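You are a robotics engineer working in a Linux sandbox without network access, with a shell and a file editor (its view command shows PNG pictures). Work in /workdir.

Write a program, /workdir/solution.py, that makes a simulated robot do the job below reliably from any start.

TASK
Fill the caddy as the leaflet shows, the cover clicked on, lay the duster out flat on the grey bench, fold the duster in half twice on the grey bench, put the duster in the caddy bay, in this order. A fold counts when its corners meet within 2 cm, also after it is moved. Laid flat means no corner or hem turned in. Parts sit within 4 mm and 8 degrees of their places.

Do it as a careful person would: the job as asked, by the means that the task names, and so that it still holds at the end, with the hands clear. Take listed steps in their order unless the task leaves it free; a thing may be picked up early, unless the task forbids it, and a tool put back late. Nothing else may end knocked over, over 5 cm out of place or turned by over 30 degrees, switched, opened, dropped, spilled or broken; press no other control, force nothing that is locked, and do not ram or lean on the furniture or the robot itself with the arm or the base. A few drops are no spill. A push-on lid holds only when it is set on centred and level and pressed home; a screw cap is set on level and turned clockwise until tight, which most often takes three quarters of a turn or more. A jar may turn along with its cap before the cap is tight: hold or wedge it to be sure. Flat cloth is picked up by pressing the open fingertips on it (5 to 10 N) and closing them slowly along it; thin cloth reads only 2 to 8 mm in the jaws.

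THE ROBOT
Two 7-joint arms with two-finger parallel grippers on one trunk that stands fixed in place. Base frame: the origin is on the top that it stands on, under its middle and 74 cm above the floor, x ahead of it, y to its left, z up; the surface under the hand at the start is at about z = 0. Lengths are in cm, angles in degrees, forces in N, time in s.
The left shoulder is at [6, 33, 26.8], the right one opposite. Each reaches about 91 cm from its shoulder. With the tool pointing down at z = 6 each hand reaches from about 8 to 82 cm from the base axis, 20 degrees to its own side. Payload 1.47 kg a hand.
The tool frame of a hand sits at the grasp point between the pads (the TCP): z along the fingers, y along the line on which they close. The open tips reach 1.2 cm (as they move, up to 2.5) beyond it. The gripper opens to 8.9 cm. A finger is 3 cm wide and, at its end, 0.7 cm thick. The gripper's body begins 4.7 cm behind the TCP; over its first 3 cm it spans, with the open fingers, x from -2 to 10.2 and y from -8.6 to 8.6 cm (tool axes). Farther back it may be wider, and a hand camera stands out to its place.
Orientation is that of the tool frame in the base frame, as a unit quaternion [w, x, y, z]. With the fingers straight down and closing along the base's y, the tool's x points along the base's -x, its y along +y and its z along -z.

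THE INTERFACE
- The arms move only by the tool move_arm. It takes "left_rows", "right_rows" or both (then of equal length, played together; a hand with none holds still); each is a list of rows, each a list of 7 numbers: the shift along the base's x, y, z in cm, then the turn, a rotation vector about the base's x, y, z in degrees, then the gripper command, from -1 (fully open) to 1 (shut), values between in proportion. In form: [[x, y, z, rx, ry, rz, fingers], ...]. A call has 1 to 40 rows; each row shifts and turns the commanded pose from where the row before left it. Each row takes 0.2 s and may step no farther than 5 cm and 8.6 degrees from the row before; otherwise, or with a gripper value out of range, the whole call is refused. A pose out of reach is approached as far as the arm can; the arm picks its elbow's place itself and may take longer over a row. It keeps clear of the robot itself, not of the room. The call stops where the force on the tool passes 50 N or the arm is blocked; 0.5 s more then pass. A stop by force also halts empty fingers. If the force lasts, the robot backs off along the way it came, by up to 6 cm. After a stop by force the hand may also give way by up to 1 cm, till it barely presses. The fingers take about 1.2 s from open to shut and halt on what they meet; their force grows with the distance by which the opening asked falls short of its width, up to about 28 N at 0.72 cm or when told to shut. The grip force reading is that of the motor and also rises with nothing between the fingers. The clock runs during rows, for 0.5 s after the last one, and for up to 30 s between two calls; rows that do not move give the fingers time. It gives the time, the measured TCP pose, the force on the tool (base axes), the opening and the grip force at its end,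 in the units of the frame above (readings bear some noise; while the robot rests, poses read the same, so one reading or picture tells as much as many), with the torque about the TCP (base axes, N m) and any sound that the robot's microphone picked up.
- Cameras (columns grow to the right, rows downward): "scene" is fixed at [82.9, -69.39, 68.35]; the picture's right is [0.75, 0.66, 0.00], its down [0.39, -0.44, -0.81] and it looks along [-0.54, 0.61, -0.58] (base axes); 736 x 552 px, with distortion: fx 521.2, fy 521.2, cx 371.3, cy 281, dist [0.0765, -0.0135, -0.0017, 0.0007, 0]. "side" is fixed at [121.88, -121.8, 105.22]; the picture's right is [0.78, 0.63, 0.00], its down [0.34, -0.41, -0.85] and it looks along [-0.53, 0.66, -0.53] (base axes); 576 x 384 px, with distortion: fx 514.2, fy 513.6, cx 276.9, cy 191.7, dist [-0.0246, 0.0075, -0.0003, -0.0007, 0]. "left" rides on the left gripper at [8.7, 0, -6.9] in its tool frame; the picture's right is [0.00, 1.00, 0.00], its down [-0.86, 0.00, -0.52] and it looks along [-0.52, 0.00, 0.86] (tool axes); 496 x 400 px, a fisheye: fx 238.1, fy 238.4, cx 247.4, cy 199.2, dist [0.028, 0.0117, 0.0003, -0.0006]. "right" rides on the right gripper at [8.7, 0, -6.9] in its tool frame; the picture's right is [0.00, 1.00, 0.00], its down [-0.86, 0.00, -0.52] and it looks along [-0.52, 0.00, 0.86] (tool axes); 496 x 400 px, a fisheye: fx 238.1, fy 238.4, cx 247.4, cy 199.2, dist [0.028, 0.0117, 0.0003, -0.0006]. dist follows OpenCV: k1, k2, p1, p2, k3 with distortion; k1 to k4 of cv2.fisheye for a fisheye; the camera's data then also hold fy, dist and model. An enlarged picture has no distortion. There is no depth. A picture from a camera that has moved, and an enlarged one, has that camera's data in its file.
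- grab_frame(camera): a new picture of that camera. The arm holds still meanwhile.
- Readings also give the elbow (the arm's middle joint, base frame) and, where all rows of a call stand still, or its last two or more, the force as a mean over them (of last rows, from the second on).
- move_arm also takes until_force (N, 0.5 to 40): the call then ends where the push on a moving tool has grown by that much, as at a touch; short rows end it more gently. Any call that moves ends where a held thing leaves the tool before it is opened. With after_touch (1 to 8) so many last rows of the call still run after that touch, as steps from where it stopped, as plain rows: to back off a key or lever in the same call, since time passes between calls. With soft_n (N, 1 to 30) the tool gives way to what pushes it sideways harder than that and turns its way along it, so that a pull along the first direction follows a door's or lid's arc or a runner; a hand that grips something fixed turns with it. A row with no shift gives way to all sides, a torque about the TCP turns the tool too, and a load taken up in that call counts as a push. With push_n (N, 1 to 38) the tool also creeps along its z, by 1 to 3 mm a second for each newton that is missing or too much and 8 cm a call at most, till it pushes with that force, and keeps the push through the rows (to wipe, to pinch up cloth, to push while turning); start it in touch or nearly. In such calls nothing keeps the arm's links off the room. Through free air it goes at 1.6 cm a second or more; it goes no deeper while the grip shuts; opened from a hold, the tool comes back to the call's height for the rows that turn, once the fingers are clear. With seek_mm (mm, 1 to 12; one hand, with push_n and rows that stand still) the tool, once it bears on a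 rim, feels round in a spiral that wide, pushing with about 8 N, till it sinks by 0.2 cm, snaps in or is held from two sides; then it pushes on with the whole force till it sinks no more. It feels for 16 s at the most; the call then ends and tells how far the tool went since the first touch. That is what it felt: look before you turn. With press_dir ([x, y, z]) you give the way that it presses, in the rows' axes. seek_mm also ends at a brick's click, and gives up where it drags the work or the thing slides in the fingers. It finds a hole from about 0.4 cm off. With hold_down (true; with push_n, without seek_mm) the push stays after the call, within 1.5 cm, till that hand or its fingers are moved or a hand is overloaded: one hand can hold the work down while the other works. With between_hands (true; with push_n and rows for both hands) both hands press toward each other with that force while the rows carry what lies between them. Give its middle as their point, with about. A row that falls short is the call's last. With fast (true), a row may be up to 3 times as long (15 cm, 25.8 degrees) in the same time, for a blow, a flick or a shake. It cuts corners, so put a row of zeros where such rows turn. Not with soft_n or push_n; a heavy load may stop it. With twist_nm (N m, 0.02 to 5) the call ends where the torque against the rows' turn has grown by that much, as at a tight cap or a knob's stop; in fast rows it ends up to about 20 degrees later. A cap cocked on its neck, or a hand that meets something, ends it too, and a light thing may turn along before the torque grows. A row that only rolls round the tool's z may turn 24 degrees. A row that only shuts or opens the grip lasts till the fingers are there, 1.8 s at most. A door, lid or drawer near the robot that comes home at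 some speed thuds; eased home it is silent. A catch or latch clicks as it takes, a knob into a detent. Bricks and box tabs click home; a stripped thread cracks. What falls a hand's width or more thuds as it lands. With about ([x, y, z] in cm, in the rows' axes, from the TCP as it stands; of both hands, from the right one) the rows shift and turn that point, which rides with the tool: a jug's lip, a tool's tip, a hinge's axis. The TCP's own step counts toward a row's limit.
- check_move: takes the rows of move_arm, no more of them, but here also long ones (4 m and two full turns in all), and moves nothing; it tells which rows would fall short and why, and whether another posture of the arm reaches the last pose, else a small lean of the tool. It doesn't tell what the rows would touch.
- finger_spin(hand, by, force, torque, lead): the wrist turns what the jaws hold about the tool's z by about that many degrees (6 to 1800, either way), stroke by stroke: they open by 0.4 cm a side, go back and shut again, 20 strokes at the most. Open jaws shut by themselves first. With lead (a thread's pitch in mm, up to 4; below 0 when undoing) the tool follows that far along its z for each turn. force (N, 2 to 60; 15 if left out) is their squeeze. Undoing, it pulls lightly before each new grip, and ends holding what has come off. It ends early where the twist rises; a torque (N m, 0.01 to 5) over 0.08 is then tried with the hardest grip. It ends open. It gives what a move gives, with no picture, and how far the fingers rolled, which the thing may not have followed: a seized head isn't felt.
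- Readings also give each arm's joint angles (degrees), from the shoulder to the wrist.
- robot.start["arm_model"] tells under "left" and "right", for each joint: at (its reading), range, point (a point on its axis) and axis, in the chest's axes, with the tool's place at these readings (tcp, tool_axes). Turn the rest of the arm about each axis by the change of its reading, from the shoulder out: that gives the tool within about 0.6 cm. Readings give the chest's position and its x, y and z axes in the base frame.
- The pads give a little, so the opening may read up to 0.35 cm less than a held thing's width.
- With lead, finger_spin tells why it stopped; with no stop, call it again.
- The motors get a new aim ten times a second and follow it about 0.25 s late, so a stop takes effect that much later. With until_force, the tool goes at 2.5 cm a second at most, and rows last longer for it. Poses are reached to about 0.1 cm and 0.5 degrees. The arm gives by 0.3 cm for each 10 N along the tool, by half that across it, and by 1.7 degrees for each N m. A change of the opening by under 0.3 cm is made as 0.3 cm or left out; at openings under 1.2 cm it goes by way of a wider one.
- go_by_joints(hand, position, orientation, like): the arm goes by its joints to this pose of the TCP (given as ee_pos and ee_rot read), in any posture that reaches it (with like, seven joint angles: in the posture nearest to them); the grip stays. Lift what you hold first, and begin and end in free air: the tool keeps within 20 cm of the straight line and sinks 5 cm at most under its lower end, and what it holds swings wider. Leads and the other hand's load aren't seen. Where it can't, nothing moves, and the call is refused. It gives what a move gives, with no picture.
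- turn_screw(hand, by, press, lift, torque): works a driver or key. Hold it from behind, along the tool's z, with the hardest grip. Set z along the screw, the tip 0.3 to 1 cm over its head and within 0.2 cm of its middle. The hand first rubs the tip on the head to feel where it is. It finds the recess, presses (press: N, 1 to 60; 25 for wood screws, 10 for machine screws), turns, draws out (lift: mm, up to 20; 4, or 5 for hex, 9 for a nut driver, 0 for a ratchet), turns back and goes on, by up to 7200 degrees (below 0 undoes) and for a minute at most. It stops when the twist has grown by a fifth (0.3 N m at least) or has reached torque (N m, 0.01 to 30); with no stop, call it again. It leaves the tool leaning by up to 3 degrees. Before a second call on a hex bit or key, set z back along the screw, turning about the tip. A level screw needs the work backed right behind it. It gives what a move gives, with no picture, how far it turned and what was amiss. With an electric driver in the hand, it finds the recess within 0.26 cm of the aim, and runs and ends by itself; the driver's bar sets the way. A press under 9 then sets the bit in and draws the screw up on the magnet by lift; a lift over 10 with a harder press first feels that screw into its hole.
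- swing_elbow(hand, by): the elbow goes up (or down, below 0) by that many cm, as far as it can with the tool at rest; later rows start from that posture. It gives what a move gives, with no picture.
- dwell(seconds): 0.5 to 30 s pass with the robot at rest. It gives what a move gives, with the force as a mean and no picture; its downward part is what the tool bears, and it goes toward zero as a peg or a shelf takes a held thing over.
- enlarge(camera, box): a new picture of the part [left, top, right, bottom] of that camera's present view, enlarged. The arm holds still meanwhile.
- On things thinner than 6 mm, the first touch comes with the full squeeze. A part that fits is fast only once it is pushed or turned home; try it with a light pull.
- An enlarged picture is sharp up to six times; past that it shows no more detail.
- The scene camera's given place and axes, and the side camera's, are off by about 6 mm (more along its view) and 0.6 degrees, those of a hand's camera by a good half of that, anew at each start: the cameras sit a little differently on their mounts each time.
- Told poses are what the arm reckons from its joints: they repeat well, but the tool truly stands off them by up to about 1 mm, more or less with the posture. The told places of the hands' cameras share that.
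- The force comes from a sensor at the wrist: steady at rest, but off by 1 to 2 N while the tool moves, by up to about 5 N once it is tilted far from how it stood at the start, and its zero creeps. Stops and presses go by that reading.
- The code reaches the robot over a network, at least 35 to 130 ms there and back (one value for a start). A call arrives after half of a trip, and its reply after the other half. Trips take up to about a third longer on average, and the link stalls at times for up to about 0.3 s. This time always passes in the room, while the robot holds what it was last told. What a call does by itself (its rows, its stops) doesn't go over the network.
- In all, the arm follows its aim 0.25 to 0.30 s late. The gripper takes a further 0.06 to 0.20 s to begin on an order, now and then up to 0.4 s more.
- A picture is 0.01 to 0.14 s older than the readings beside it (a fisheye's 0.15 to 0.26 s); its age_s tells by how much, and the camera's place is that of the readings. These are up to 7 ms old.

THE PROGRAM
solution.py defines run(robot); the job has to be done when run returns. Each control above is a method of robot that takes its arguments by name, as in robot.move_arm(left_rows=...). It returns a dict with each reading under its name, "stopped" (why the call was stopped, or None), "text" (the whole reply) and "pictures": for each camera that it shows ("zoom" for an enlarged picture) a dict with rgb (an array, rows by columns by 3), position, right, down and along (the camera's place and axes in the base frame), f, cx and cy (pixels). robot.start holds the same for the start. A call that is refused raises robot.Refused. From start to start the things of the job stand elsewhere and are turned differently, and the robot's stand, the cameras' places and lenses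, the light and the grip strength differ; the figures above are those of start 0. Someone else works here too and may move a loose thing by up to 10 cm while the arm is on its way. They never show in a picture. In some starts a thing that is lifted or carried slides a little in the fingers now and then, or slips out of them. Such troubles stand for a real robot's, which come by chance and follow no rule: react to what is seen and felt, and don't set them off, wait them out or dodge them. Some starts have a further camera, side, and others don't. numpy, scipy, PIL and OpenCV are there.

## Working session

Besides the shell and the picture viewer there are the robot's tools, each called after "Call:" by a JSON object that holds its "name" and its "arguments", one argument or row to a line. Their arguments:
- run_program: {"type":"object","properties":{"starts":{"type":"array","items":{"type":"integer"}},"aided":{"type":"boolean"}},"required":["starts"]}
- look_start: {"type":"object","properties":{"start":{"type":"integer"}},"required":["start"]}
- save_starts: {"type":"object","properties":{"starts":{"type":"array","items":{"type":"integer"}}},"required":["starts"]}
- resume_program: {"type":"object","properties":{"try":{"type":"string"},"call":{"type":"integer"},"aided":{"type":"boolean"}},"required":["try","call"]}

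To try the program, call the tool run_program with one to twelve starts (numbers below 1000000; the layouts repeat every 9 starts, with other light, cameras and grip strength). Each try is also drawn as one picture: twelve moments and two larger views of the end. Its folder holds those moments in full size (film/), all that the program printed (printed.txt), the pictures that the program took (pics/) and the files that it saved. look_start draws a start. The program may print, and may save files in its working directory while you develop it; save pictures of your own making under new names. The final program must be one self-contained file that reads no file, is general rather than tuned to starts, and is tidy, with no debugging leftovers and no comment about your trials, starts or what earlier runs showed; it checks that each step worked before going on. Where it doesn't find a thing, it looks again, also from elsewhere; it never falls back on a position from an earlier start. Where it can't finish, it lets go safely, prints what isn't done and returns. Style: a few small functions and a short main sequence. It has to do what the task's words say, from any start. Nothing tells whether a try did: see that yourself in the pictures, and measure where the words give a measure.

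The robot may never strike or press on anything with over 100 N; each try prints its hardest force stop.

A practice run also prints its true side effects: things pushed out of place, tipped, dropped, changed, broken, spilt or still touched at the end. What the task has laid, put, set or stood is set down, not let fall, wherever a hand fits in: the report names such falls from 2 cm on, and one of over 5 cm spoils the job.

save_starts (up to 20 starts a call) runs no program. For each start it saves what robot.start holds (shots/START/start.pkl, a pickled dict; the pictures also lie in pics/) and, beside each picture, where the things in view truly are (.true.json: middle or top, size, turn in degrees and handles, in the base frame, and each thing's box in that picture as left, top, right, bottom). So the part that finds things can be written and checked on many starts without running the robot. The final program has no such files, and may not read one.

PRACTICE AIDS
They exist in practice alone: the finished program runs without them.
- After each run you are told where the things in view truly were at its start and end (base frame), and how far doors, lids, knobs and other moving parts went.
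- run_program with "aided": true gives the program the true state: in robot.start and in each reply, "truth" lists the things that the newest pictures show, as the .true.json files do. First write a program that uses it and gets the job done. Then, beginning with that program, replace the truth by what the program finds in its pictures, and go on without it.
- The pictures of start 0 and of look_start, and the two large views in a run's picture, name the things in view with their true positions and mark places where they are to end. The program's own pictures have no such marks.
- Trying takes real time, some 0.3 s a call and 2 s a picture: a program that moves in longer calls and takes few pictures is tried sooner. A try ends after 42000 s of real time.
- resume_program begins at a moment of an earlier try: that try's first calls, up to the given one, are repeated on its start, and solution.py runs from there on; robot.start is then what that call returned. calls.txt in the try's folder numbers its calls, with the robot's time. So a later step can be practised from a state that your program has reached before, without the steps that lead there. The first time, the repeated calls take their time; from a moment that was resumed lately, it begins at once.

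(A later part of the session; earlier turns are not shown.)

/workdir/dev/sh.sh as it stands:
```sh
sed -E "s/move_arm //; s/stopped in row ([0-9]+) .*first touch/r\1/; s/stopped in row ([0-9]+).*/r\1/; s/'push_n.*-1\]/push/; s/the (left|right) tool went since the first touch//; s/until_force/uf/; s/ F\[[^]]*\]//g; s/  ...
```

Call:
{"name": "run_program", "arguments": {
  "starts": [177,178,179,180,181,182,183,184,185,186,187,188],
  "aided": true
}}

```text
start 177: the program ran to its end; ended at 969 s after 467 calls; force stops 0; side effects: none; picture: runs/062_start177/film.png
truly, at the start (base frame, cm): pump bottle middle [31.4, -32.9, 6.6], turned 83.0 degrees; slim black marker middle [32.9, -21.0, 6.9], turned 83.0 degrees; slim orange marker middle [32.2, -26.5, 6.9], turned 83.0 degrees; red eraser middle [42.5, -25.3, 2.5], turned 83.0 degrees; pump cover middle [41.2, -35.2, 2.6], turned 83.0 degrees; duster middle [27.4, 2.8, 2.0], its own corners [[36.1, 7.5, 0.3], [35.7, -2.5, 0.4], [17.6, -3.1, 0.3], [26.1, 14.9, 0.6]], 29% lying open; grey bench top [12.6, -2.0, 0.0], turned -90.0 degrees; caddy bay top [37.6, 39.0, 0.6], turned 90.0 degrees; small parts board middle [37.0, -28.6, 1.9], turned 83.0 degrees; cleaning caddy middle [37.6, 35.0, 2.0], turned 90.0 degrees
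truly, at the end (base frame, cm): pump bottle middle [30.6, 25.0, 6.3], turned 122.0 degrees; slim black marker middle [36.2, 22.7, 6.2], turned 88.0 degrees; slim orange marker middle [36.2, 27.0, 6.2], turned 68.0 degrees; red eraser middle [43.0, 25.0, 2.2], turned -1.0 degrees; pump cover middle [30.6, 25.0, 10.8], turned 82.0 degrees; duster middle [39.9, 36.5, 1.8], its own corners [[45.8, 30.6, 3.8], [46.4, 29.6, 1.8], [46.8, 29.6, 1.3], [46.8, 31.0, 0.9]], 24% lying open; grey bench top [12.6, -2.0, 0.0], turned -90.0 degrees; caddy bay top [37.5, 39.0, 0.6], turned 90.0 degrees; board eraser middle [68.0, 64.6, 25.9], turned 0.0 degrees; cleaning caddy middle [37.5, 35.0, 2.0], turned 90.0 degrees

start 178: the program ran to its end; ended at 1114 s after 519 calls; force stops 0; side effects: none; picture: runs/062_start178/film.png
truly, at the start (base frame, cm): pump bottle middle [32.2, -34.4, 6.6], turned 109.0 degrees; slim black marker middle [28.4, -23.0, 6.9], turned 109.0 degrees; slim orange marker middle [30.2, -28.2, 6.9], turned 109.0 degrees; red eraser middle [38.8, -22.7, 2.5], turned 109.0 degrees; pump cover middle [42.0, -32.2, 2.6], turned 109.0 degrees; duster middle [27.4, 2.8, 2.0], its own corners [[36.1, 7.5, 0.3], [35.7, -2.5, 0.4], [17.6, -3.1, 0.3], [26.1, 14.9, 0.6]], 29% lying open; grey bench top [12.6, -2.0, 0.0], turned -90.0 degrees; caddy bay top [37.6, 39.0, 0.6], turned 90.0 degrees; small parts board middle [35.4, -28.1, 1.9], turned 109.0 degrees; cleaning caddy middle [37.6, 35.0, 2.0], turned 90.0 degrees
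truly, at the end (base frame, cm): pump bottle middle [30.6, 25.0, 6.3], turned 97.0 degrees; slim black marker middle [36.2, 22.7, 6.2], turned 111.0 degrees; slim orange marker middle [36.3, 27.0, 6.2], turned 104.0 degrees; red eraser middle [43.0, 25.0, 2.2], turned 0.0 degrees; pump cover middle [30.6, 25.0, 10.8], turned 120.0 degrees; duster middle [39.9, 36.5, 1.8], its own corners [[45.9, 30.3, 3.6], [46.2, 29.6, 1.2], [46.8, 30.1, 1.4], [46.8, 30.5, 0.9]], 24% lying open; grey bench top [12.6, -2.0, 0.0], turned -90.0 degrees; caddy bay top [37.5, 39.0, 0.6], turned 90.0 degrees; board eraser middle [68.0, 64.6, 25.9], turned 0.0 degrees; cleaning caddy middle [37.5, 35.0, 2.0], turned 90.0 degrees

start 179: the program ran to its end; ended at 949 s after 439 calls; force stops 0; side effects: none; picture: runs/062_start179/film.png
truly, at the start (base frame, cm): pump bottle middle [30.0, -21.3, 6.6], turned 84.0 degrees; slim black marker middle [31.3, -9.4, 6.9], turned 84.0 degrees; slim orange marker middle [30.7, -14.8, 6.9], turned 84.0 degrees; red eraser middle [40.9, -13.5, 2.5], turned 84.0 degrees; pump cover middle [39.8, -23.4, 2.6], turned 84.0 degrees; duster middle [27.4, 12.8, 2.0], its own corners [[36.1, 17.5, 0.3], [35.7, 7.5, 0.4], [17.7, 6.9, 0.3], [26.1, 24.9, 0.6]], 29% lying open; grey bench top [12.6, 8.0, 0.0], turned -90.0 degrees; caddy bay top [37.6, 49.0, 0.6], turned 90.0 degrees; small parts board middle [35.5, -16.9, 1.9], turned 84.0 degrees; cleaning caddy middle [37.6, 45.0, 2.0], turned 90.0 degrees
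truly, at the end (base frame, cm): pump bottle middle [30.5, 35.1, 6.3], turned 65.0 degrees; slim black marker middle [36.1, 32.8, 6.2], turned 13.0 degrees; slim orange marker middle [36.2, 37.1, 6.2], turned 87.0 degrees; red eraser middle [42.9, 35.1, 2.2], turned 0.0 degrees; pump cover middle [30.5, 35.1, 10.8], turned 76.0 degrees; duster middle [40.1, 46.8, 1.9], its own corners [[46.7, 40.1, 1.9], [46.7, 42.8, 0.9], [46.5, 39.9, 3.9], [46.1, 39.7, 0.9]], 24% lying open; grey bench top [12.6, 8.0, 0.0], turned -90.0 degrees; caddy bay top [37.5, 49.1, 0.6], turned 89.0 degrees; cleaning caddy middle [37.4, 45.1, 2.0], turned 89.0 degrees

start 180: the program ran to its end; ended at 968 s after 457 calls; force stops 0; side effects: none; picture: runs/062_start180/film.png
truly, at the start (base frame, cm): pump bottle middle [33.5, -36.5, 6.6], turned 111.0 degrees; slim black marker middle [29.2, -25.3, 6.9], turned 111.0 degrees; slim orange marker middle [31.2, -30.4, 6.9], turned 111.0 degrees; red eraser middle [39.7, -24.6, 2.5], turned 111.0 degrees; pump cover middle [43.2, -33.9, 2.6], turned 111.0 degrees; duster middle [27.4, 2.8, 2.0], its own corners [[36.1, 7.5, 0.3], [35.7, -2.5, 0.4], [17.6, -3.1, 0.3], [26.1, 14.9, 0.6]], 29% lying open; grey bench top [12.6, -2.0, 0.0], turned -90.0 degrees; caddy bay top [37.6, 39.0, 0.6], turned 90.0 degrees; small parts board middle [36.4, -30.1, 1.9], turned 111.0 degrees; cleaning caddy middle [37.6, 35.0, 2.0], turned 90.0 degrees
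truly, at the end (base frame, cm): pump bottle middle [30.7, 25.0, 6.3], turned 112.0 degrees; slim black marker middle [36.2, 22.7, 6.2], turned 119.0 degrees; slim orange marker middle [36.3, 26.9, 6.2], turned 117.0 degrees; red eraser middle [43.0, 24.8, 2.2], turned 180.0 degrees; pump cover middle [30.7, 25.0, 10.8], turned 121.0 degrees; duster middle [39.8, 36.4, 1.8], its own corners [[46.5, 29.5, 1.3], [46.7, 29.9, 0.9], [46.0, 30.5, 3.9], [46.3, 29.5, 1.9]], 25% lying open; grey bench top [12.6, -2.0, 0.0], turned -90.0 degrees; caddy bay top [37.7, 38.9, 0.6], turned 89.0 degrees; board eraser middle [68.0, 64.6, 25.9], turned 0.0 degrees; cleaning caddy middle [37.6, 34.9, 2.0], turned 89.0 degrees
Setback (placing the eraser): the eraser has moved

start 181: the program ran to its end; ended at 1103 s after 509 calls; force stops 0; side effects: none; picture: runs/062_start181/film.png
truly, at the start (base frame, cm): pump bottle middle [30.6, -30.1, 6.6], turned 98.0 degrees; slim black marker middle [28.9, -18.2, 6.9], turned 98.0 degrees; slim orange marker middle [29.7, -23.7, 6.9], turned 98.0 degrees; red eraser middle [39.3, -19.8, 2.5], turned 98.0 degrees; pump cover middle [40.6, -29.8, 2.6], turned 98.0 degrees; duster middle [27.4, 2.8, 2.0], its own corners [[36.1, 7.5, 0.3], [35.7, -2.5, 0.4], [17.6, -3.1, 0.3], [26.1, 14.9, 0.6]], 29% lying open; grey bench top [12.6, -2.0, 0.0], turned -90.0 degrees; caddy bay top [37.6, 39.0, 0.6], turned 90.0 degrees; small parts board middle [34.8, -24.5, 1.9], turned 98.0 degrees; cleaning caddy middle [37.6, 35.0, 2.0], turned 90.0 degrees
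truly, at the end (base frame, cm): pump bottle middle [31.2, 24.9, 6.3], turned 102.0 degrees; slim black marker middle [36.8, 22.5, 6.2], turned 112.0 degrees; slim orange marker middle [36.7, 26.8, 6.2], turned 93.0 degrees; red eraser middle [43.5, 24.9, 2.2], turned 0.0 degrees; pump cover middle [31.2, 24.9, 10.8], turned 101.0 degrees; duster middle [40.1, 36.5, 1.8], its own corners [[45.4, 29.5, 0.9], [47.3, 30.9, 2.5], [47.3, 29.5, 2.0], [47.3, 29.5, 1.4]], 25% lying open; grey bench top [12.6, -2.0, 0.0], turned -90.0 degrees; caddy bay top [38.0, 38.9, 0.6], turned 90.0 degrees; board eraser middle [68.0, 64.6, 25.9], turned 0.0 degrees; cleaning caddy middle [38.0, 34.9, 2.0], turned 90.0 degrees
Setback (placing the cover): the cover has moved

start 182: the program ran to its end; ended at 903 s after 407 calls; force stops 0; side effects: none; picture: runs/062_start182/film.png
truly, at the start (base frame, cm): pump bottle middle [6.8, -17.0, 6.6], turned 52.0 degrees; slim black marker middle [14.2, -7.5, 6.9], turned 52.0 degrees; slim orange marker middle [10.8, -11.9, 6.9], turned 52.0 degrees; red eraser middle [20.2, -16.1, 2.5], turned 52.0 degrees; pump cover middle [14.0, -23.9, 2.6], turned 52.0 degrees; duster middle [28.4, 10.9, 2.0], its own corners [[37.9, 8.1, 0.3], [30.5, 1.3, 0.4], [17.4, 13.6, 0.3], [36.1, 20.4, 0.6]], 29% lying open; grey bench top [14.6, 18.0, 0.0], turned -135.0 degrees; caddy bay top [61.2, 29.3, 0.6], turned 45.0 degrees; cleaning caddy middle [58.4, 26.5, 2.0], turned 45.0 degrees
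truly, at the end (base frame, cm): pump bottle middle [46.7, 23.8, 6.3], turned 70.0 degrees; slim black marker middle [49.0, 18.2, 6.2], turned 86.0 degrees; slim orange marker middle [52.1, 21.2, 6.2], turned 49.0 degrees; red eraser middle [55.5, 14.9, 2.2], turned -45.0 degrees; pump cover middle [46.7, 23.8, 10.8], turned 44.0 degrees; duster middle [61.4, 32.2, 1.8], its own corners [[61.6, 41.4, 3.3], [61.6, 41.9, 0.9], [61.1, 41.4, 1.4], [61.3, 41.4, 0.9]], 26% lying open; grey bench top [14.6, 18.0, 0.0], turned -135.0 degrees; caddy bay top [61.5, 28.8, 0.6], turned 45.0 degrees; cleaning caddy middle [58.7, 25.9, 2.0], turned 45.0 degrees; board eraser middle [100.8, 25.9, 25.9], turned -45.0 degrees

start 183: the program ran to its end; ended at 1138 s after 533 calls; force stops 0; side effects: none; picture: runs/062_start183/film.png
truly, at the start (base frame, cm): pump bottle middle [8.9, -11.6, 6.6], turned 19.0 degrees; slim black marker middle [20.2, -7.6, 6.9], turned 19.0 degrees; slim orange marker middle [15.0, -9.4, 6.9], turned 19.0 degrees; red eraser middle [20.7, -18.1, 2.5], turned 19.0 degrees; pump cover middle [11.2, -21.4, 2.6], turned 19.0 degrees; duster middle [28.4, 10.9, 2.0], its own corners [[37.9, 8.1, 0.3], [30.5, 1.3, 0.4], [17.4, 13.6, 0.3], [36.1, 20.4, 0.6]], 29% lying open; grey bench top [14.6, 18.0, 0.0], turned -135.0 degrees; caddy bay top [61.2, 29.3, 0.6], turned 45.0 degrees; small parts board middle [15.2, -14.7, 1.9], turned 19.0 degrees; cleaning caddy middle [58.4, 26.5, 2.0], turned 45.0 degrees
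truly, at the end (base frame, cm): pump bottle middle [46.0, 23.5, 6.3], turned 9.0 degrees; slim black marker middle [48.3, 18.0, 6.2], turned -43.0 degrees; slim orange marker middle [51.4, 21.0, 6.2], turned 24.0 degrees; red eraser middle [54.7, 14.7, 2.2], turned -45.0 degrees; pump cover middle [46.0, 23.5, 10.8], turned 46.0 degrees; duster middle [61.1, 31.7, 2.0], its own corners [[62.3, 40.2, 0.9], [59.7, 40.8, 4.0], [61.1, 41.4, 1.9], [61.6, 40.9, 1.4]], 25% lying open; grey bench top [14.6, 18.0, 0.0], turned -135.0 degrees; caddy bay top [60.7, 28.6, 0.6], turned 45.0 degrees; cleaning caddy middle [57.9, 25.7, 2.0], turned 45.0 degrees; board eraser middle [100.8, 25.9, 25.9], turned -45.0 degrees
Setback (placing the cover): the cover is not in the fingers
Setback (folding and stowing the duster): it slipped out of the fingers

start 184: the program ran to its end; ended at 887 s after 424 calls; force stops 0; side effects: none; picture: runs/062_start184/film.png
truly, at the start (base frame, cm): pump bottle middle [30.5, -35.4, 6.6], turned 86.0 degrees; slim black marker middle [31.3, -23.4, 6.9], turned 86.0 degrees; slim orange marker middle [30.9, -28.9, 6.9], turned 86.0 degrees; red eraser middle [41.1, -27.1, 2.5], turned 86.0 degrees; pump cover middle [40.4, -37.1, 2.6], turned 86.0 degrees; duster middle [27.4, 2.8, 2.0], its own corners [[36.1, 7.5, 0.3], [35.7, -2.5, 0.4], [17.6, -3.1, 0.3], [26.1, 14.9, 0.6]], 29% lying open; grey bench top [12.6, -2.0, 0.0], turned -90.0 degrees; caddy bay top [37.6, 39.0, 0.6], turned 90.0 degrees; small parts board middle [35.8, -30.8, 1.9], turned 86.0 degrees; cleaning caddy middle [37.6, 35.0, 2.0], turned 90.0 degrees
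truly, at the end (base frame, cm): pump bottle middle [30.7, 25.2, 6.3], turned 87.0 degrees; slim black marker middle [36.3, 22.9, 6.2], turned 79.0 degrees; slim orange marker middle [36.4, 27.2, 6.2], turned 99.0 degrees; red eraser middle [43.2, 25.2, 2.2], turned 0.0 degrees; pump cover middle [30.7, 25.2, 10.8], turned 104.0 degrees; duster middle [39.7, 37.0, 1.9], its own corners [[46.9, 30.5, 1.3], [46.9, 30.9, 0.9], [45.8, 30.3, 3.1], [46.6, 29.8, 0.9]], 25% lying open; grey bench top [12.6, -2.0, 0.0], turned -90.0 degrees; caddy bay top [37.6, 39.2, 0.6], turned 90.0 degrees; board eraser middle [68.0, 64.6, 25.9], turned 0.0 degrees; cleaning caddy middle [37.6, 35.2, 2.0], turned 90.0 degrees

start 185: the program ran to its end; ended at 910 s after 425 calls; force stops 0; side effects: none; picture: runs/062_start185/film.png
truly, at the start (base frame, cm): pump bottle middle [32.1, -33.4, 6.6], turned 84.0 degrees; slim black marker middle [33.4, -21.5, 6.9], turned 84.0 degrees; slim orange marker middle [32.8, -26.9, 6.9], turned 84.0 degrees; red eraser middle [43.0, -25.5, 2.5], turned 84.0 degrees; pump cover middle [41.9, -35.4, 2.6], turned 84.0 degrees; duster middle [27.4, 2.8, 2.0], its own corners [[36.1, 7.5, 0.3], [35.7, -2.5, 0.4], [17.6, -3.1, 0.3], [26.1, 14.9, 0.6]], 29% lying open; grey bench top [12.6, -2.0, 0.0], turned -90.0 degrees; caddy bay top [37.6, 39.0, 0.6], turned 90.0 degrees; small parts board middle [37.6, -29.0, 1.9], turned 84.0 degrees; cleaning caddy middle [37.6, 35.0, 2.0], turned 90.0 degrees
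truly, at the end (base frame, cm): pump bottle middle [31.0, 25.1, 6.3], turned 129.0 degrees; slim black marker middle [36.6, 22.8, 6.2], turned 102.0 degrees; slim orange marker middle [36.6, 27.2, 6.2], turned 93.0 degrees; red eraser middle [43.4, 25.3, 2.2], turned 0.0 degrees; pump cover middle [31.0, 25.1, 10.8], turned 106.0 degrees; duster middle [40.0, 36.9, 1.8], its own corners [[47.1, 29.9, 0.9], [46.9, 31.5, 3.0], [46.9, 29.9, 2.2], [46.7, 29.9, 1.6]], 25% lying open; grey bench top [12.6, -2.0, 0.0], turned -90.0 degrees; caddy bay top [37.7, 39.2, 0.6], turned 90.0 degrees; board eraser middle [68.0, 64.6, 25.9], turned 0.0 degrees; cleaning caddy middle [37.8, 35.2, 2.0], turned 90.0 degrees

start 186: the program ran to its end; ended at 978 s after 460 calls; force stops 0; side effects: none; picture: runs/062_start186/film.png
truly, at the start (base frame, cm): pump bottle middle [31.4, -32.9, 6.6], turned 83.0 degrees; slim black marker middle [32.9, -21.0, 6.9], turned 83.0 degrees; slim orange marker middle [32.2, -26.5, 6.9], turned 83.0 degrees; red eraser middle [42.5, -25.3, 2.5], turned 83.0 degrees; pump cover middle [41.2, -35.2, 2.6], turned 83.0 degrees; duster middle [27.4, 2.8, 2.0], its own corners [[36.1, 7.5, 0.3], [35.7, -2.5, 0.4], [17.6, -3.1, 0.3], [26.1, 14.9, 0.6]], 29% lying open; grey bench top [12.6, -2.0, 0.0], turned -90.0 degrees; caddy bay top [37.6, 39.0, 0.6], turned 90.0 degrees; small parts board middle [37.0, -28.6, 1.9], turned 83.0 degrees; cleaning caddy middle [37.6, 35.0, 2.0], turned 90.0 degrees
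truly, at the end (base frame, cm): pump bottle middle [30.8, 24.9, 6.3], turned 82.0 degrees; slim black marker middle [36.4, 22.6, 6.2], turned 104.0 degrees; slim orange marker middle [36.4, 26.9, 6.2], turned 73.0 degrees; red eraser middle [43.2, 24.8, 2.2], turned 0.0 degrees; pump cover middle [30.8, 24.9, 10.8], turned 88.0 degrees; duster middle [40.1, 36.6, 1.9], its own corners [[46.0, 29.6, 0.9], [47.4, 31.1, 3.5], [46.7, 29.6, 2.3], [46.7, 29.6, 1.7]], 26% lying open; grey bench top [12.6, -2.0, 0.0], turned -90.0 degrees; caddy bay top [37.6, 38.9, 0.6], turned 90.0 degrees; board eraser middle [68.0, 64.6, 25.9], turned 0.0 degrees; cleaning caddy middle [37.6, 34.9, 2.0], turned 90.0 degrees

start 187: the program ran to its end; ended at 1127 s after 517 calls; force stops 0; side effects: none; picture: runs/062_start187/film.png
truly, at the start (base frame, cm): pump bottle middle [32.2, -34.4, 6.6], turned 109.0 degrees; slim black marker middle [28.4, -23.0, 6.9], turned 109.0 degrees; slim orange marker middle [30.2, -28.2, 6.9], turned 109.0 degrees; red eraser middle [38.8, -22.7, 2.5], turned 109.0 degrees; pump cover middle [42.0, -32.2, 2.6], turned 109.0 degrees; duster middle [27.4, 2.8, 2.0], its own corners [[36.1, 7.5, 0.3], [35.7, -2.5, 0.4], [17.6, -3.1, 0.3], [26.1, 14.9, 0.6]], 29% lying open; grey bench top [12.6, -2.0, 0.0], turned -90.0 degrees; caddy bay top [37.6, 39.0, 0.6], turned 90.0 degrees; small parts board middle [35.4, -28.1, 1.9], turned 109.0 degrees; cleaning caddy middle [37.6, 35.0, 2.0], turned 90.0 degrees
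truly, at the end (base frame, cm): pump bottle middle [30.5, 24.5, 6.3], turned 120.0 degrees; slim black marker middle [36.0, 22.1, 6.2], turned 115.0 degrees; slim orange marker middle [36.1, 26.4, 6.2], turned 113.0 degrees; red eraser middle [42.8, 24.3, 2.2], turned 178.0 degrees; pump cover middle [30.5, 24.5, 10.8], turned 106.0 degrees; duster middle [40.0, 36.3, 1.9], its own corners [[46.6, 29.0, 0.9], [46.7, 30.1, 3.1], [46.1, 28.8, 2.0], [46.7, 29.4, 1.8]], 25% lying open; grey bench top [12.6, -2.0, 0.0], turned -90.0 degrees; caddy bay top [37.6, 38.4, 0.6], turned 88.0 degrees; board eraser middle [68.0, 64.6, 25.9], turned 0.0 degrees; cleaning caddy middle [37.5, 34.4, 2.0], turned 88.0 degrees
Setback (placing the eraser): the eraser is not in the fingers

start 188: the program ran to its end; ended at 976 s after 467 calls; force stops 0; side effects: none; picture: runs/062_start188/film.png
truly, at the start (base frame, cm): pump bottle middle [30.0, -21.3, 6.6], turned 84.0 degrees; slim black marker middle [31.3, -9.4, 6.9], turned 84.0 degrees; slim orange marker middle [30.7, -14.8, 6.9], turned 84.0 degrees; red eraser middle [40.9, -13.5, 2.5], turned 84.0 degrees; pump cover middle [39.8, -23.4, 2.6], turned 84.0 degrees; duster middle [27.4, 12.8, 2.0], its own corners [[36.1, 17.5, 0.3], [35.7, 7.5, 0.4], [17.7, 6.9, 0.3], [26.1, 24.9, 0.6]], 29% lying open; grey bench top [12.6, 8.0, 0.0], turned -90.0 degrees; caddy bay top [37.6, 49.0, 0.6], turned 90.0 degrees; small parts board middle [35.5, -16.9, 1.9], turned 84.0 degrees; cleaning caddy middle [37.6, 45.0, 2.0], turned 90.0 degrees
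truly, at the end (base frame, cm): pump bottle middle [30.9, 35.2, 6.3], turned 104.0 degrees; slim black marker middle [36.5, 32.9, 6.2], turned 20.0 degrees; slim orange marker middle [36.5, 37.3, 6.2], turned 90.0 degrees; red eraser middle [43.3, 35.3, 2.2], turned 0.0 degrees; pump cover middle [30.9, 35.2, 10.8], turned 90.0 degrees; duster middle [40.0, 46.9, 1.9], its own corners [[46.8, 40.1, 1.6], [47.0, 40.7, 0.9], [46.5, 40.5, 3.4], [46.2, 39.9, 0.9]], 24% lying open; grey bench top [12.6, 8.0, 0.0], turned -90.0 degrees; caddy bay top [37.7, 49.2, 0.6], turned 90.0 degrees; cleaning caddy middle [37.7, 45.2, 2.0], turned 90.0 degrees
Setback (folding and stowing the duster): a hem was turned back
```

```bash
cd /workdir && python3 dev/ev4.py 'runs/062*' ; grep -h PEEL runs/062*/printed.txt | sh dev/sh.sh | head -50; ls runs/062_start177 | head -30
```

```text
calls.txt
events.pkl
film
film.png
log.txt
pics
printed.txt
snaps.pkl
solution.py
views.pkl
```

```bash
cd /workdir && cat dev/ev4.py; cat dev/seq.sh; grep PEEL runs/062*/log.txt | cut -c1-150 | head -50
```

```text
# layer offsets (u: from spine 1, v: from spine 2) relative to the bottom corner, after fold 1, fold 2 and the carry
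import sys,glob,pickle,numpy as np
for d in sorted(sum((glob.glob('runs/'+g) for g in sys.argv[1:]),[])):
    try: E=pickle.load(open(d+'/events.pkl','rb'))
    except Exception: continue
    order=None
    for i,e in enumerate(E):
        if e['kind']!='lay': continue
        p=[x for x in E[:i] if x['kind']=='pinch'][-1]; see=next((x for x in E[i:] if x['kind']=='see'),None)
        if not see or not see['truth']: continue
        T=see['truth']; c=np.array(T['own_corners']); mx=np.linalg.norm(c[:,None,:2]-c[:,:2],axis=2).max()
        show=lambda:' '.join('%4.1f,%4.1f|'%((c[k]-c[order[0]])@u,(c[k]-c[order[0]])@v) for k in order[1:])+' MAX %.1f w%.1f'%(mx,*p['w'].values())
        if len(e['stroke'])==2:
            u=e['r']; v=np.cross(u,[0,0,1.]); o=np.argsort(-c@v); c0=np.array(p['truth']['own_corners']); on=np.cross(p['pose']['left'][0]-p['pose']['right'][0],[0,0,1.]); on*=np.sign(np.cross(e['stroke']['left'][-1][0]-e['stroke']['right'][-1][0],[0,0,1.])@-u); R,L=(x[np.argsort(-c0[x]@on)] for x in (o[:2],o[2:])); order=[*R,*L[::-1]]
            print('\n'+d[14:],*e['par'].values(),'AB'[R[1]%2],'%.1f,%.1f'%tuple(p['w'].values()),'F1 %4.1f,%4.1f %4.1f,%4.1f'%tuple((c[k[1]]-c[k[0]])@w for k in (R,L) for w in (u,v)),end='')
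        elif order and p['layers']==2: print('  F2',*e['par'].values(),show(),end='')
        elif order and p['layers']==4:
            a0=np.cross(next(iter(p['stroke'].values()))[0][1][:,1],[0,0,1.]); a1=e['r']@a0; an=np.arctan2(a1[1],a1[0])-np.arctan2(a0[1],a0[0])
            Rz=np.array([[np.cos(an),-np.sin(an),0],[np.sin(an),np.cos(an),0],[0,0,1]]); u,v=Rz@u,Rz@v
            print('  CA',*e['par'].values(),show(),'o%.2f'%T['lies_open'],end='')
print()
for d in runs/$1; do echo -n "${d#*start}: "; grep -E "SEE|PRINT|DID|BOX|CREASE" $d/log.txt | sed -E 's/.*SEE open ([0-9.]+).*/\1/; s/.*stray (.*)/(\1)/; s/.*DID spread/S/; s/.*DID fold_once/F1/; s/.*DID fold_again/F2/; s/.*DID carry/C/; s/.*CREASE 0(.*)/c\1/; s/.*: (.{1,14}).*/[\1]/' | tr '\n' ' '; echo; done
runs/062_start177/log.txt:[802 #373] PEEL r20 18.5 drift 0.0,0.0 top 0.9,0.1
runs/062_start177/log.txt:[808 #379] PEEL r20 21 drift 0.0,0.0 top 0.9,0.1
runs/062_start177/log.txt:[816 #385] PEEL r20 23 drift 0.0,0.0 top 1.0,0.1
runs/062_start178/log.txt:[928 #418] PEEL r0 18.5 drift 0.0,0.0 top 0.5,0.4
runs/062_start178/log.txt:[935 #424] PEEL r0 21 drift 0.0,0.0 top 0.5,0.4
runs/062_start178/log.txt:[942 #430] PEEL r0 23 drift 0.0,0.0 top 0.7,0.4
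runs/062_start179/log.txt:[762 #343] PEEL r0 18.5 drift 0.0,0.0 top -0.0,0.2
runs/062_start179/log.txt:[770 #349] PEEL r0 21 drift 0.1,0.1 top -0.1,0.1
runs/062_start179/log.txt:[778 #355] PEEL r0 23 drift 0.1,0.2 top 0.1,0.2
runs/062_start180/log.txt:[776 #356] PEEL r20 18.5 drift 0.0,0.0 top 0.6,0.4
runs/062_start180/log.txt:[783 #362] PEEL r20 21 drift 0.0,0.0 top 0.6,0.4
runs/062_start180/log.txt:[790 #368] PEEL r20 23 drift 0.0,0.0 top 0.6,0.4
runs/062_start181/log.txt:[924 #414] PEEL r0 18.5 drift 0.0,-0.1 top 1.2,0.0
runs/062_start181/log.txt:[931 #420] PEEL r0 21 drift 0.0,-0.1 top 1.3,-0.1
runs/062_start181/log.txt:[939 #426] PEEL r0 23 drift 0.0,-0.2 top 1.2,-0.1
runs/062_start182/log.txt:[727 #313] PEEL r20 18.5 drift 0.0,0.0 top 0.5,0.2
runs/062_start182/log.txt:[734 #319] PEEL r20 21 drift 0.0,0.0 top 0.5,0.2
runs/062_start182/log.txt:[742 #325] PEEL r20 23 drift 0.0,0.0 top 0.5,0.2
runs/062_start183/log.txt:[962 #438] PEEL r20 18.5 drift -0.1,-0.1 top 1.0,0.2
runs/062_start183/log.txt:[969 #444] PEEL r20 21 drift -0.1,-0.1 top 1.0,0.2
runs/062_start183/log.txt:[977 #450] PEEL r20 23 drift -0.1,-0.1 top 1.0,0.2
runs/062_start184/log.txt:[716 #330] PEEL r20 18.5 drift -0.0,0.3 top 0.7,0.3
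runs/062_start184/log.txt:[722 #336] PEEL r20 21 drift 0.2,0.8 top 0.7,0.3
runs/062_start184/log.txt:[730 #342] PEEL r20 23 drift 0.7,1.3 top 0.7,0.2
runs/062_start185/log.txt:[740 #331] PEEL r0 18.5 drift -0.0,-0.1 top -0.3,0.4
runs/062_start185/log.txt:[747 #337] PEEL r0 21 drift -0.0,-0.1 top -0.3,0.3
runs/062_start185/log.txt:[754 #343] PEEL r0 23 drift -0.1,-0.4 top -0.2,0.3
runs/062_start186/log.txt:[799 #366] PEEL r0 18.5 drift 0.0,0.0 top 0.9,-0.2
runs/062_start186/log.txt:[806 #372] PEEL r0 21 drift -0.0,-0.2 top 0.9,-0.2
runs/062_start186/log.txt:[814 #378] PEEL r0 23 drift -0.2,-0.5 top 0.8,-0.4
runs/062_start187/log.txt:[935 #416] PEEL r0 18.5 drift -0.0,-0.1 top 1.0,-0.3
runs/062_start187/log.txt:[942 #422] PEEL r0 21 drift -0.0,-0.1 top 1.0,-0.4
runs/062_start187/log.txt:[949 #428] PEEL r0 23 drift -0.0,-0.1 top 1.0,-0.4
runs/062_start188/log.txt:[770 #351] PEEL r0 18.5 drift 0.0,0.0 top -0.2,0.6
runs/062_start188/log.txt:[777 #357] PEEL r0 21 drift -0.0,0.1 top -0.2,0.6
runs/062_start188/log.txt:[784 #363] PEEL r0 23 drift 0.1,0.2 top -0.1,0.7
```

```bash
cd /workdir && python3 dev/ev4.py '062*' | sed 's/  CA/\n      CA/g'; sh dev/seq.sh '062*'
```

```text
177  A 0.4,0.4 F1  0.9, 0.2  1.1,-0.0  F2 r20  1.0,-0.0|  0.4, 1.3| -0.1,-0.5| MAX 1.9 w0.9
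      CA  -0.6, 1.2| -0.7, 2.1| -2.0, 0.4| MAX 2.2 w2.1 o0.27
      CA j15.8 -0.8, 1.3| -0.9, 2.1| -2.0, 0.3| MAX 2.3 w2.1 o0.27
      CA j15.1 -0.5, 1.3| -0.9, 1.4| -1.7, 0.1| MAX 1.7 w2.1 o0.27
      CA j14.4 -0.0, 1.4| -0.4, 1.4| -1.0, 0.4| MAX 1.5 w2.1 o0.24
178  A 0.4,0.4 F1  0.4, 0.4  0.9, 0.1  F2 r0  0.7, 0.4| -0.2, 2.2| -0.5, 0.5| MAX 2.2 w0.9
      CA   0.1, 0.6| -0.6, 1.7| -1.4,-0.0| MAX 1.9 w1.9 o0.27
      CA j15.8  0.1, 0.6| -0.6, 1.8| -1.4,-0.0| MAX 2.0 w1.9 o0.27
      CA j15.1  0.1, 0.4| -0.7, 1.0| -1.4,-0.2| MAX 1.6 w1.9 o0.27
      CA j14.4 -0.0, 0.4| -0.6, 0.9| -0.9, 0.2| MAX 1.1 w1.9 o0.24
179  A 0.4,0.5 F1  0.0, 0.1  0.6, 0.4  F2 r0  0.1, 0.2| -0.4, 2.1| -0.3, 0.5| MAX 2.1 w0.9
      CA   0.1, 2.1| -1.4, 4.9| -1.0, 3.2| MAX 5.0 w2.2 o0.26
      CA j15.8  0.0, 2.3| -1.2, 4.3| -1.0, 3.1| MAX 4.4 w2.2 o0.26
      CA j15.1 -0.1, 2.4| -1.2, 3.5| -0.9, 2.9| MAX 3.7 w2.2 o0.26
      CA j14.4 -0.1, 2.7| -0.7, 3.1| -0.3, 2.9| MAX 3.2 w2.2 o0.24
180  A 0.5,0.4 F1  0.5, 0.5  0.9, 0.5  F2 r20  0.6, 0.4|  0.0, 1.9| -0.4, 0.2| MAX 1.9 w0.9
      CA  -0.3, 0.7| -0.5, 1.0| -1.2,-0.8| MAX 1.8 w2.0 o0.27
      CA j15.8 -0.1, 0.7| -0.3, 1.0| -0.9,-0.7| MAX 1.8 w2.0 o0.26
      CA j15.1 -0.1, 0.4| -0.4, 0.4| -0.9,-0.8| MAX 1.4 w2.0 o0.26
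      CA j14.4 -0.2, 0.4| -0.4, 0.4| -0.7,-0.6| MAX 1.1 w2.0 o0.25
181  B 0.4,0.4 F1  1.2,-0.0  1.6,-0.2  F2 r0  1.2,-0.1|  1.5, 0.2|  0.4,-1.4| MAX 1.9 w0.9
      CA   1.7,-0.5|  1.9,-0.4|  1.1,-2.2| MAX 2.4 w1.8 o0.26
      CA j15.8  1.7,-0.5|  1.9,-0.4|  1.4,-2.3| MAX 2.7 w1.8 o0.27
      CA j15.1  1.8,-0.4|  2.0,-0.3|  1.5,-2.3| MAX 2.7 w1.8 o0.26
      CA j14.4  1.9,-0.1|  1.9,-0.1|  1.8,-1.5| MAX 2.4 w1.8 o0.25
182  A 0.5,0.5 F1  0.5, 0.4  0.7, 0.1  F2 r20  0.5, 0.2|  0.1, 1.7|  0.0, 0.1| MAX 1.7 w0.8
      CA   0.4, 0.2|  0.2, 1.7| -0.4, 0.1| MAX 1.7 w2.0 o0.27
      CA j15.8  0.4, 0.2|  0.2, 1.7| -0.4, 0.1| MAX 1.7 w2.0 o0.28
      CA j15.1  0.4, 0.2|  0.2, 1.1| -0.3,-0.0| MAX 1.2 w2.0 o0.27
      CA j14.4  0.1,-0.1|  0.1, 0.6| -0.2, 0.2| MAX 0.7 w2.0 o0.26
183  B 0.7,0.5 F1  0.9, 0.1  0.7, 0.3  F2 r20  1.0, 0.1|  0.9, 0.4|  0.6,-1.0| MAX 1.4 w1.0
      CA   1.1, 0.1|  1.9, 0.2|  2.1,-1.9| MAX 2.8 w1.9 o0.26
      CA j15.8  1.1, 0.1|  2.0, 0.3|  2.1,-1.7| MAX 2.7 w1.9 o0.26
      CA j15.1  1.1, 0.0|  1.8, 0.0|  2.2,-1.6| MAX 2.7 w1.9 o0.26
      CA j14.4  1.0, 0.0|  1.7, 0.0|  2.3,-1.4| MAX 2.7 w1.9 o0.25
184  A 0.4,0.4 F1  0.7, 0.2  0.9, 0.4  F2 r20  0.7, 0.3| -0.1, 2.2| -0.8, 0.6| MAX 2.2 w0.8
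      CA   0.1, 0.8| -0.4, 2.1| -1.4, 0.4| MAX 2.1 w2.3 o0.26
      CA j15.8  0.1, 0.8| -0.3, 2.1| -1.3, 0.4| MAX 2.1 w2.3 o0.27
      CA j15.1  0.1, 0.7| -0.2, 1.6| -1.2, 0.4| MAX 1.6 w2.3 o0.27
      CA j14.4 -0.1, 0.4| -0.5, 1.0| -1.2, 0.4| MAX 1.3 w2.3 o0.25
185  B 0.6,0.5 F1 -0.3, 0.3  0.8, 0.3  F2 r0 -0.2, 0.2| -0.3, 1.1| -0.7,-0.6| MAX 1.7 w0.9
      CA  -0.3, 0.3| -0.2, 0.5| -0.6,-1.9| MAX 2.4 w2.0 o0.26
      CA j15.8 -0.3, 0.4| -0.1, 0.6| -0.5,-1.8| MAX 2.4 w2.0 o0.26
      CA j15.1 -0.4, 0.3| -0.2, 0.3| -0.5,-1.8| MAX 2.1 w2.0 o0.27
      CA j14.4 -0.4, 0.0| -0.2, 0.0| -0.2,-1.6| MAX 1.6 w2.0 o0.25
186  B 0.4,0.4 F1  0.9,-0.1  1.0,-0.2  F2 r0  0.9,-0.4|  1.3, 0.6|  0.8,-1.6| MAX 2.3 w1.0
      CA   0.7,-0.2|  1.1, 0.4|  0.7,-1.9| MAX 2.4 w2.1 o0.27
      CA j15.8  0.7,-0.2|  1.1, 0.4|  0.8,-1.9| MAX 2.4 w2.1 o0.26
      CA j15.1  0.7,-0.2|  0.9, 0.2|  0.8,-1.9| MAX 2.1 w2.1 o0.26
      CA j14.4  0.7,-0.1|  0.7,-0.1|  1.2,-1.7| MAX 2.1 w2.1 o0.26
187  B 0.4,0.4 F1  1.1,-0.3  1.0,-0.4  F2 r0  1.1,-0.4|  0.8, 1.3|  0.3,-0.5| MAX 1.9 w1.0
      CA   0.4,-0.3|  0.1, 1.3| -0.2,-1.2| MAX 2.5 w2.0 o0.26
      CA j15.8  0.4,-0.3|  0.1, 1.2| -0.2,-1.3| MAX 2.5 w2.0 o0.27
      CA j15.1  0.4,-0.2| -0.3, 0.6| -0.1,-1.2| MAX 1.8 w2.0 o0.27
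      CA j14.4  0.1,-0.4| -0.5, 0.2|  0.0,-1.1| MAX 1.4 w2.0 o0.25
188  A 0.4,0.5 F1 -0.2, 0.6  1.0, 0.4  F2 r0 -0.2, 0.7| -0.1,-6.3| -0.6,-7.4| MAX 8.1 w0.8
      CA  -0.3, 0.9| -1.1, 2.4| -0.7, 0.3| MAX 2.7 w1.9 o0.26
      CA j15.8 -0.3, 1.0| -1.0, 2.0| -0.7, 0.3| MAX 2.2 w1.9 o0.27
      CA j15.1 -0.4, 0.9| -1.0, 1.2| -0.7, 0.2| MAX 1.6 w1.9 o0.26
      CA j14.4 -0.2, 0.6| -0.9, 0.7| -0.5, 0.2| MAX 1.1 w1.9 o0.24
177: 0.29 (11.7) S 0.76 (1.5) S 0.93 (1.3) S 1.00 (0.4) F1 0.50 (1.0) F2 0.27 (0.9) c.016 C 0.27 (0.8) c.019 (0.8) 0.27 (1.1) 0.27 (1.0) 0.24 
178: 0.29 (12.0) S 0.76 (2.1) S 0.81 (3.3) S 0.98 (2.8) S 1.00 (0.5) F1 0.50 (0.9) F2 0.28 (1.1) c.015 C 0.27 (0.9) c.014 (0.9) 0.27 (1.0) 0.27 (1.1) 0.24 
179: 0.29 (11.3) S 0.88 (1.8) S 0.99 (0.4) F1 0.50 (0.7) F2 0.27 (0.9) c.014 C 0.26 (1.5) c.018 (1.5) 0.26 (1.1) 0.26 (0.8) 0.24 
180: [the eraser has] 0.29 (10.9) S 0.77 (2.4) S 0.99 (0.5) F1 0.51 (0.8) F2 0.27 (1.0) c.015 C 0.27 (0.9) c.019 (0.9) 0.26 (1.0) 0.26 (1.0) 0.25 
181: [the cover has ] 0.29 (12.0) S 0.76 (3.3) S 0.95 (2.8) S 1.00 (0.5) F1 0.51 (0.7) F2 0.26 (1.0) c.018 C 0.26 (1.3) c.019 (1.3) 0.27 (1.3) 0.26 (1.2) 0.25 
182: 0.29 (12.1) S 0.67 (4.6) S 1.00 (0.5) F1 0.51 (0.7) F2 0.27 (0.9) c.014 C 0.27 (0.8) c.042 (0.8) 0.28 (0.9) 0.27 (0.8) 0.26 
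183: [the cover is n] 0.29 (12.5) S 0.66 (3.7) [it slipped out] 0.65 (4.2) S 0.64 (5.9) S 1.00 (0.5) F1 0.51 (0.8) F2 0.26 (0.9) c.016 C 0.26 (1.0) c.032 (1.0) 0.26 (0.9) 0.26 (0.9) 0.25 
184: 0.29 (11.7) S 0.86 (1.4) S 1.00 (0.4) F1 0.50 (0.6) F2 0.27 (1.0) c.017 C 0.26 (1.0) c.017 (1.0) 0.27 (1.0) 0.27 (0.9) 0.25 
185: 0.29 (11.7) S 0.81 (3.0) S 1.00 (0.7) F1 0.52 (1.0) F2 0.26 (0.7) c.019 C 0.26 (0.6) c.022 (0.6) 0.26 (0.6) 0.27 (0.7) 0.25 
186: 0.29 (11.8) S 0.76 (3.5) S 0.91 (0.7) S 1.00 (0.6) F1 0.50 (0.8) F2 0.27 (0.9) c.028 C 0.27 (0.6) c.025 (0.6) 0.26 (0.6) 0.26 (0.6) 0.26 
187: [the eraser is ] 0.29 (12.3) S 0.75 (4.4) S 0.91 (3.4) S 1.00 (0.4) F1 0.51 (0.9) F2 0.26 (0.9) c.030 C 0.26 (0.7) c.018 (0.7) 0.27 (1.0) 0.27 (0.8) 0.25 
188: 0.29 (11.2) S 0.80 (2.3) S 1.00 (0.6) F1 0.50 (0.7) F2 0.25 (1.2) c.119 [a hem was turn] 0.27 (0.7) c.015 C 0.26 (1.0) c.020 (1.0) 0.27 (1.1) 0.26 (1.1) 0.24 
```

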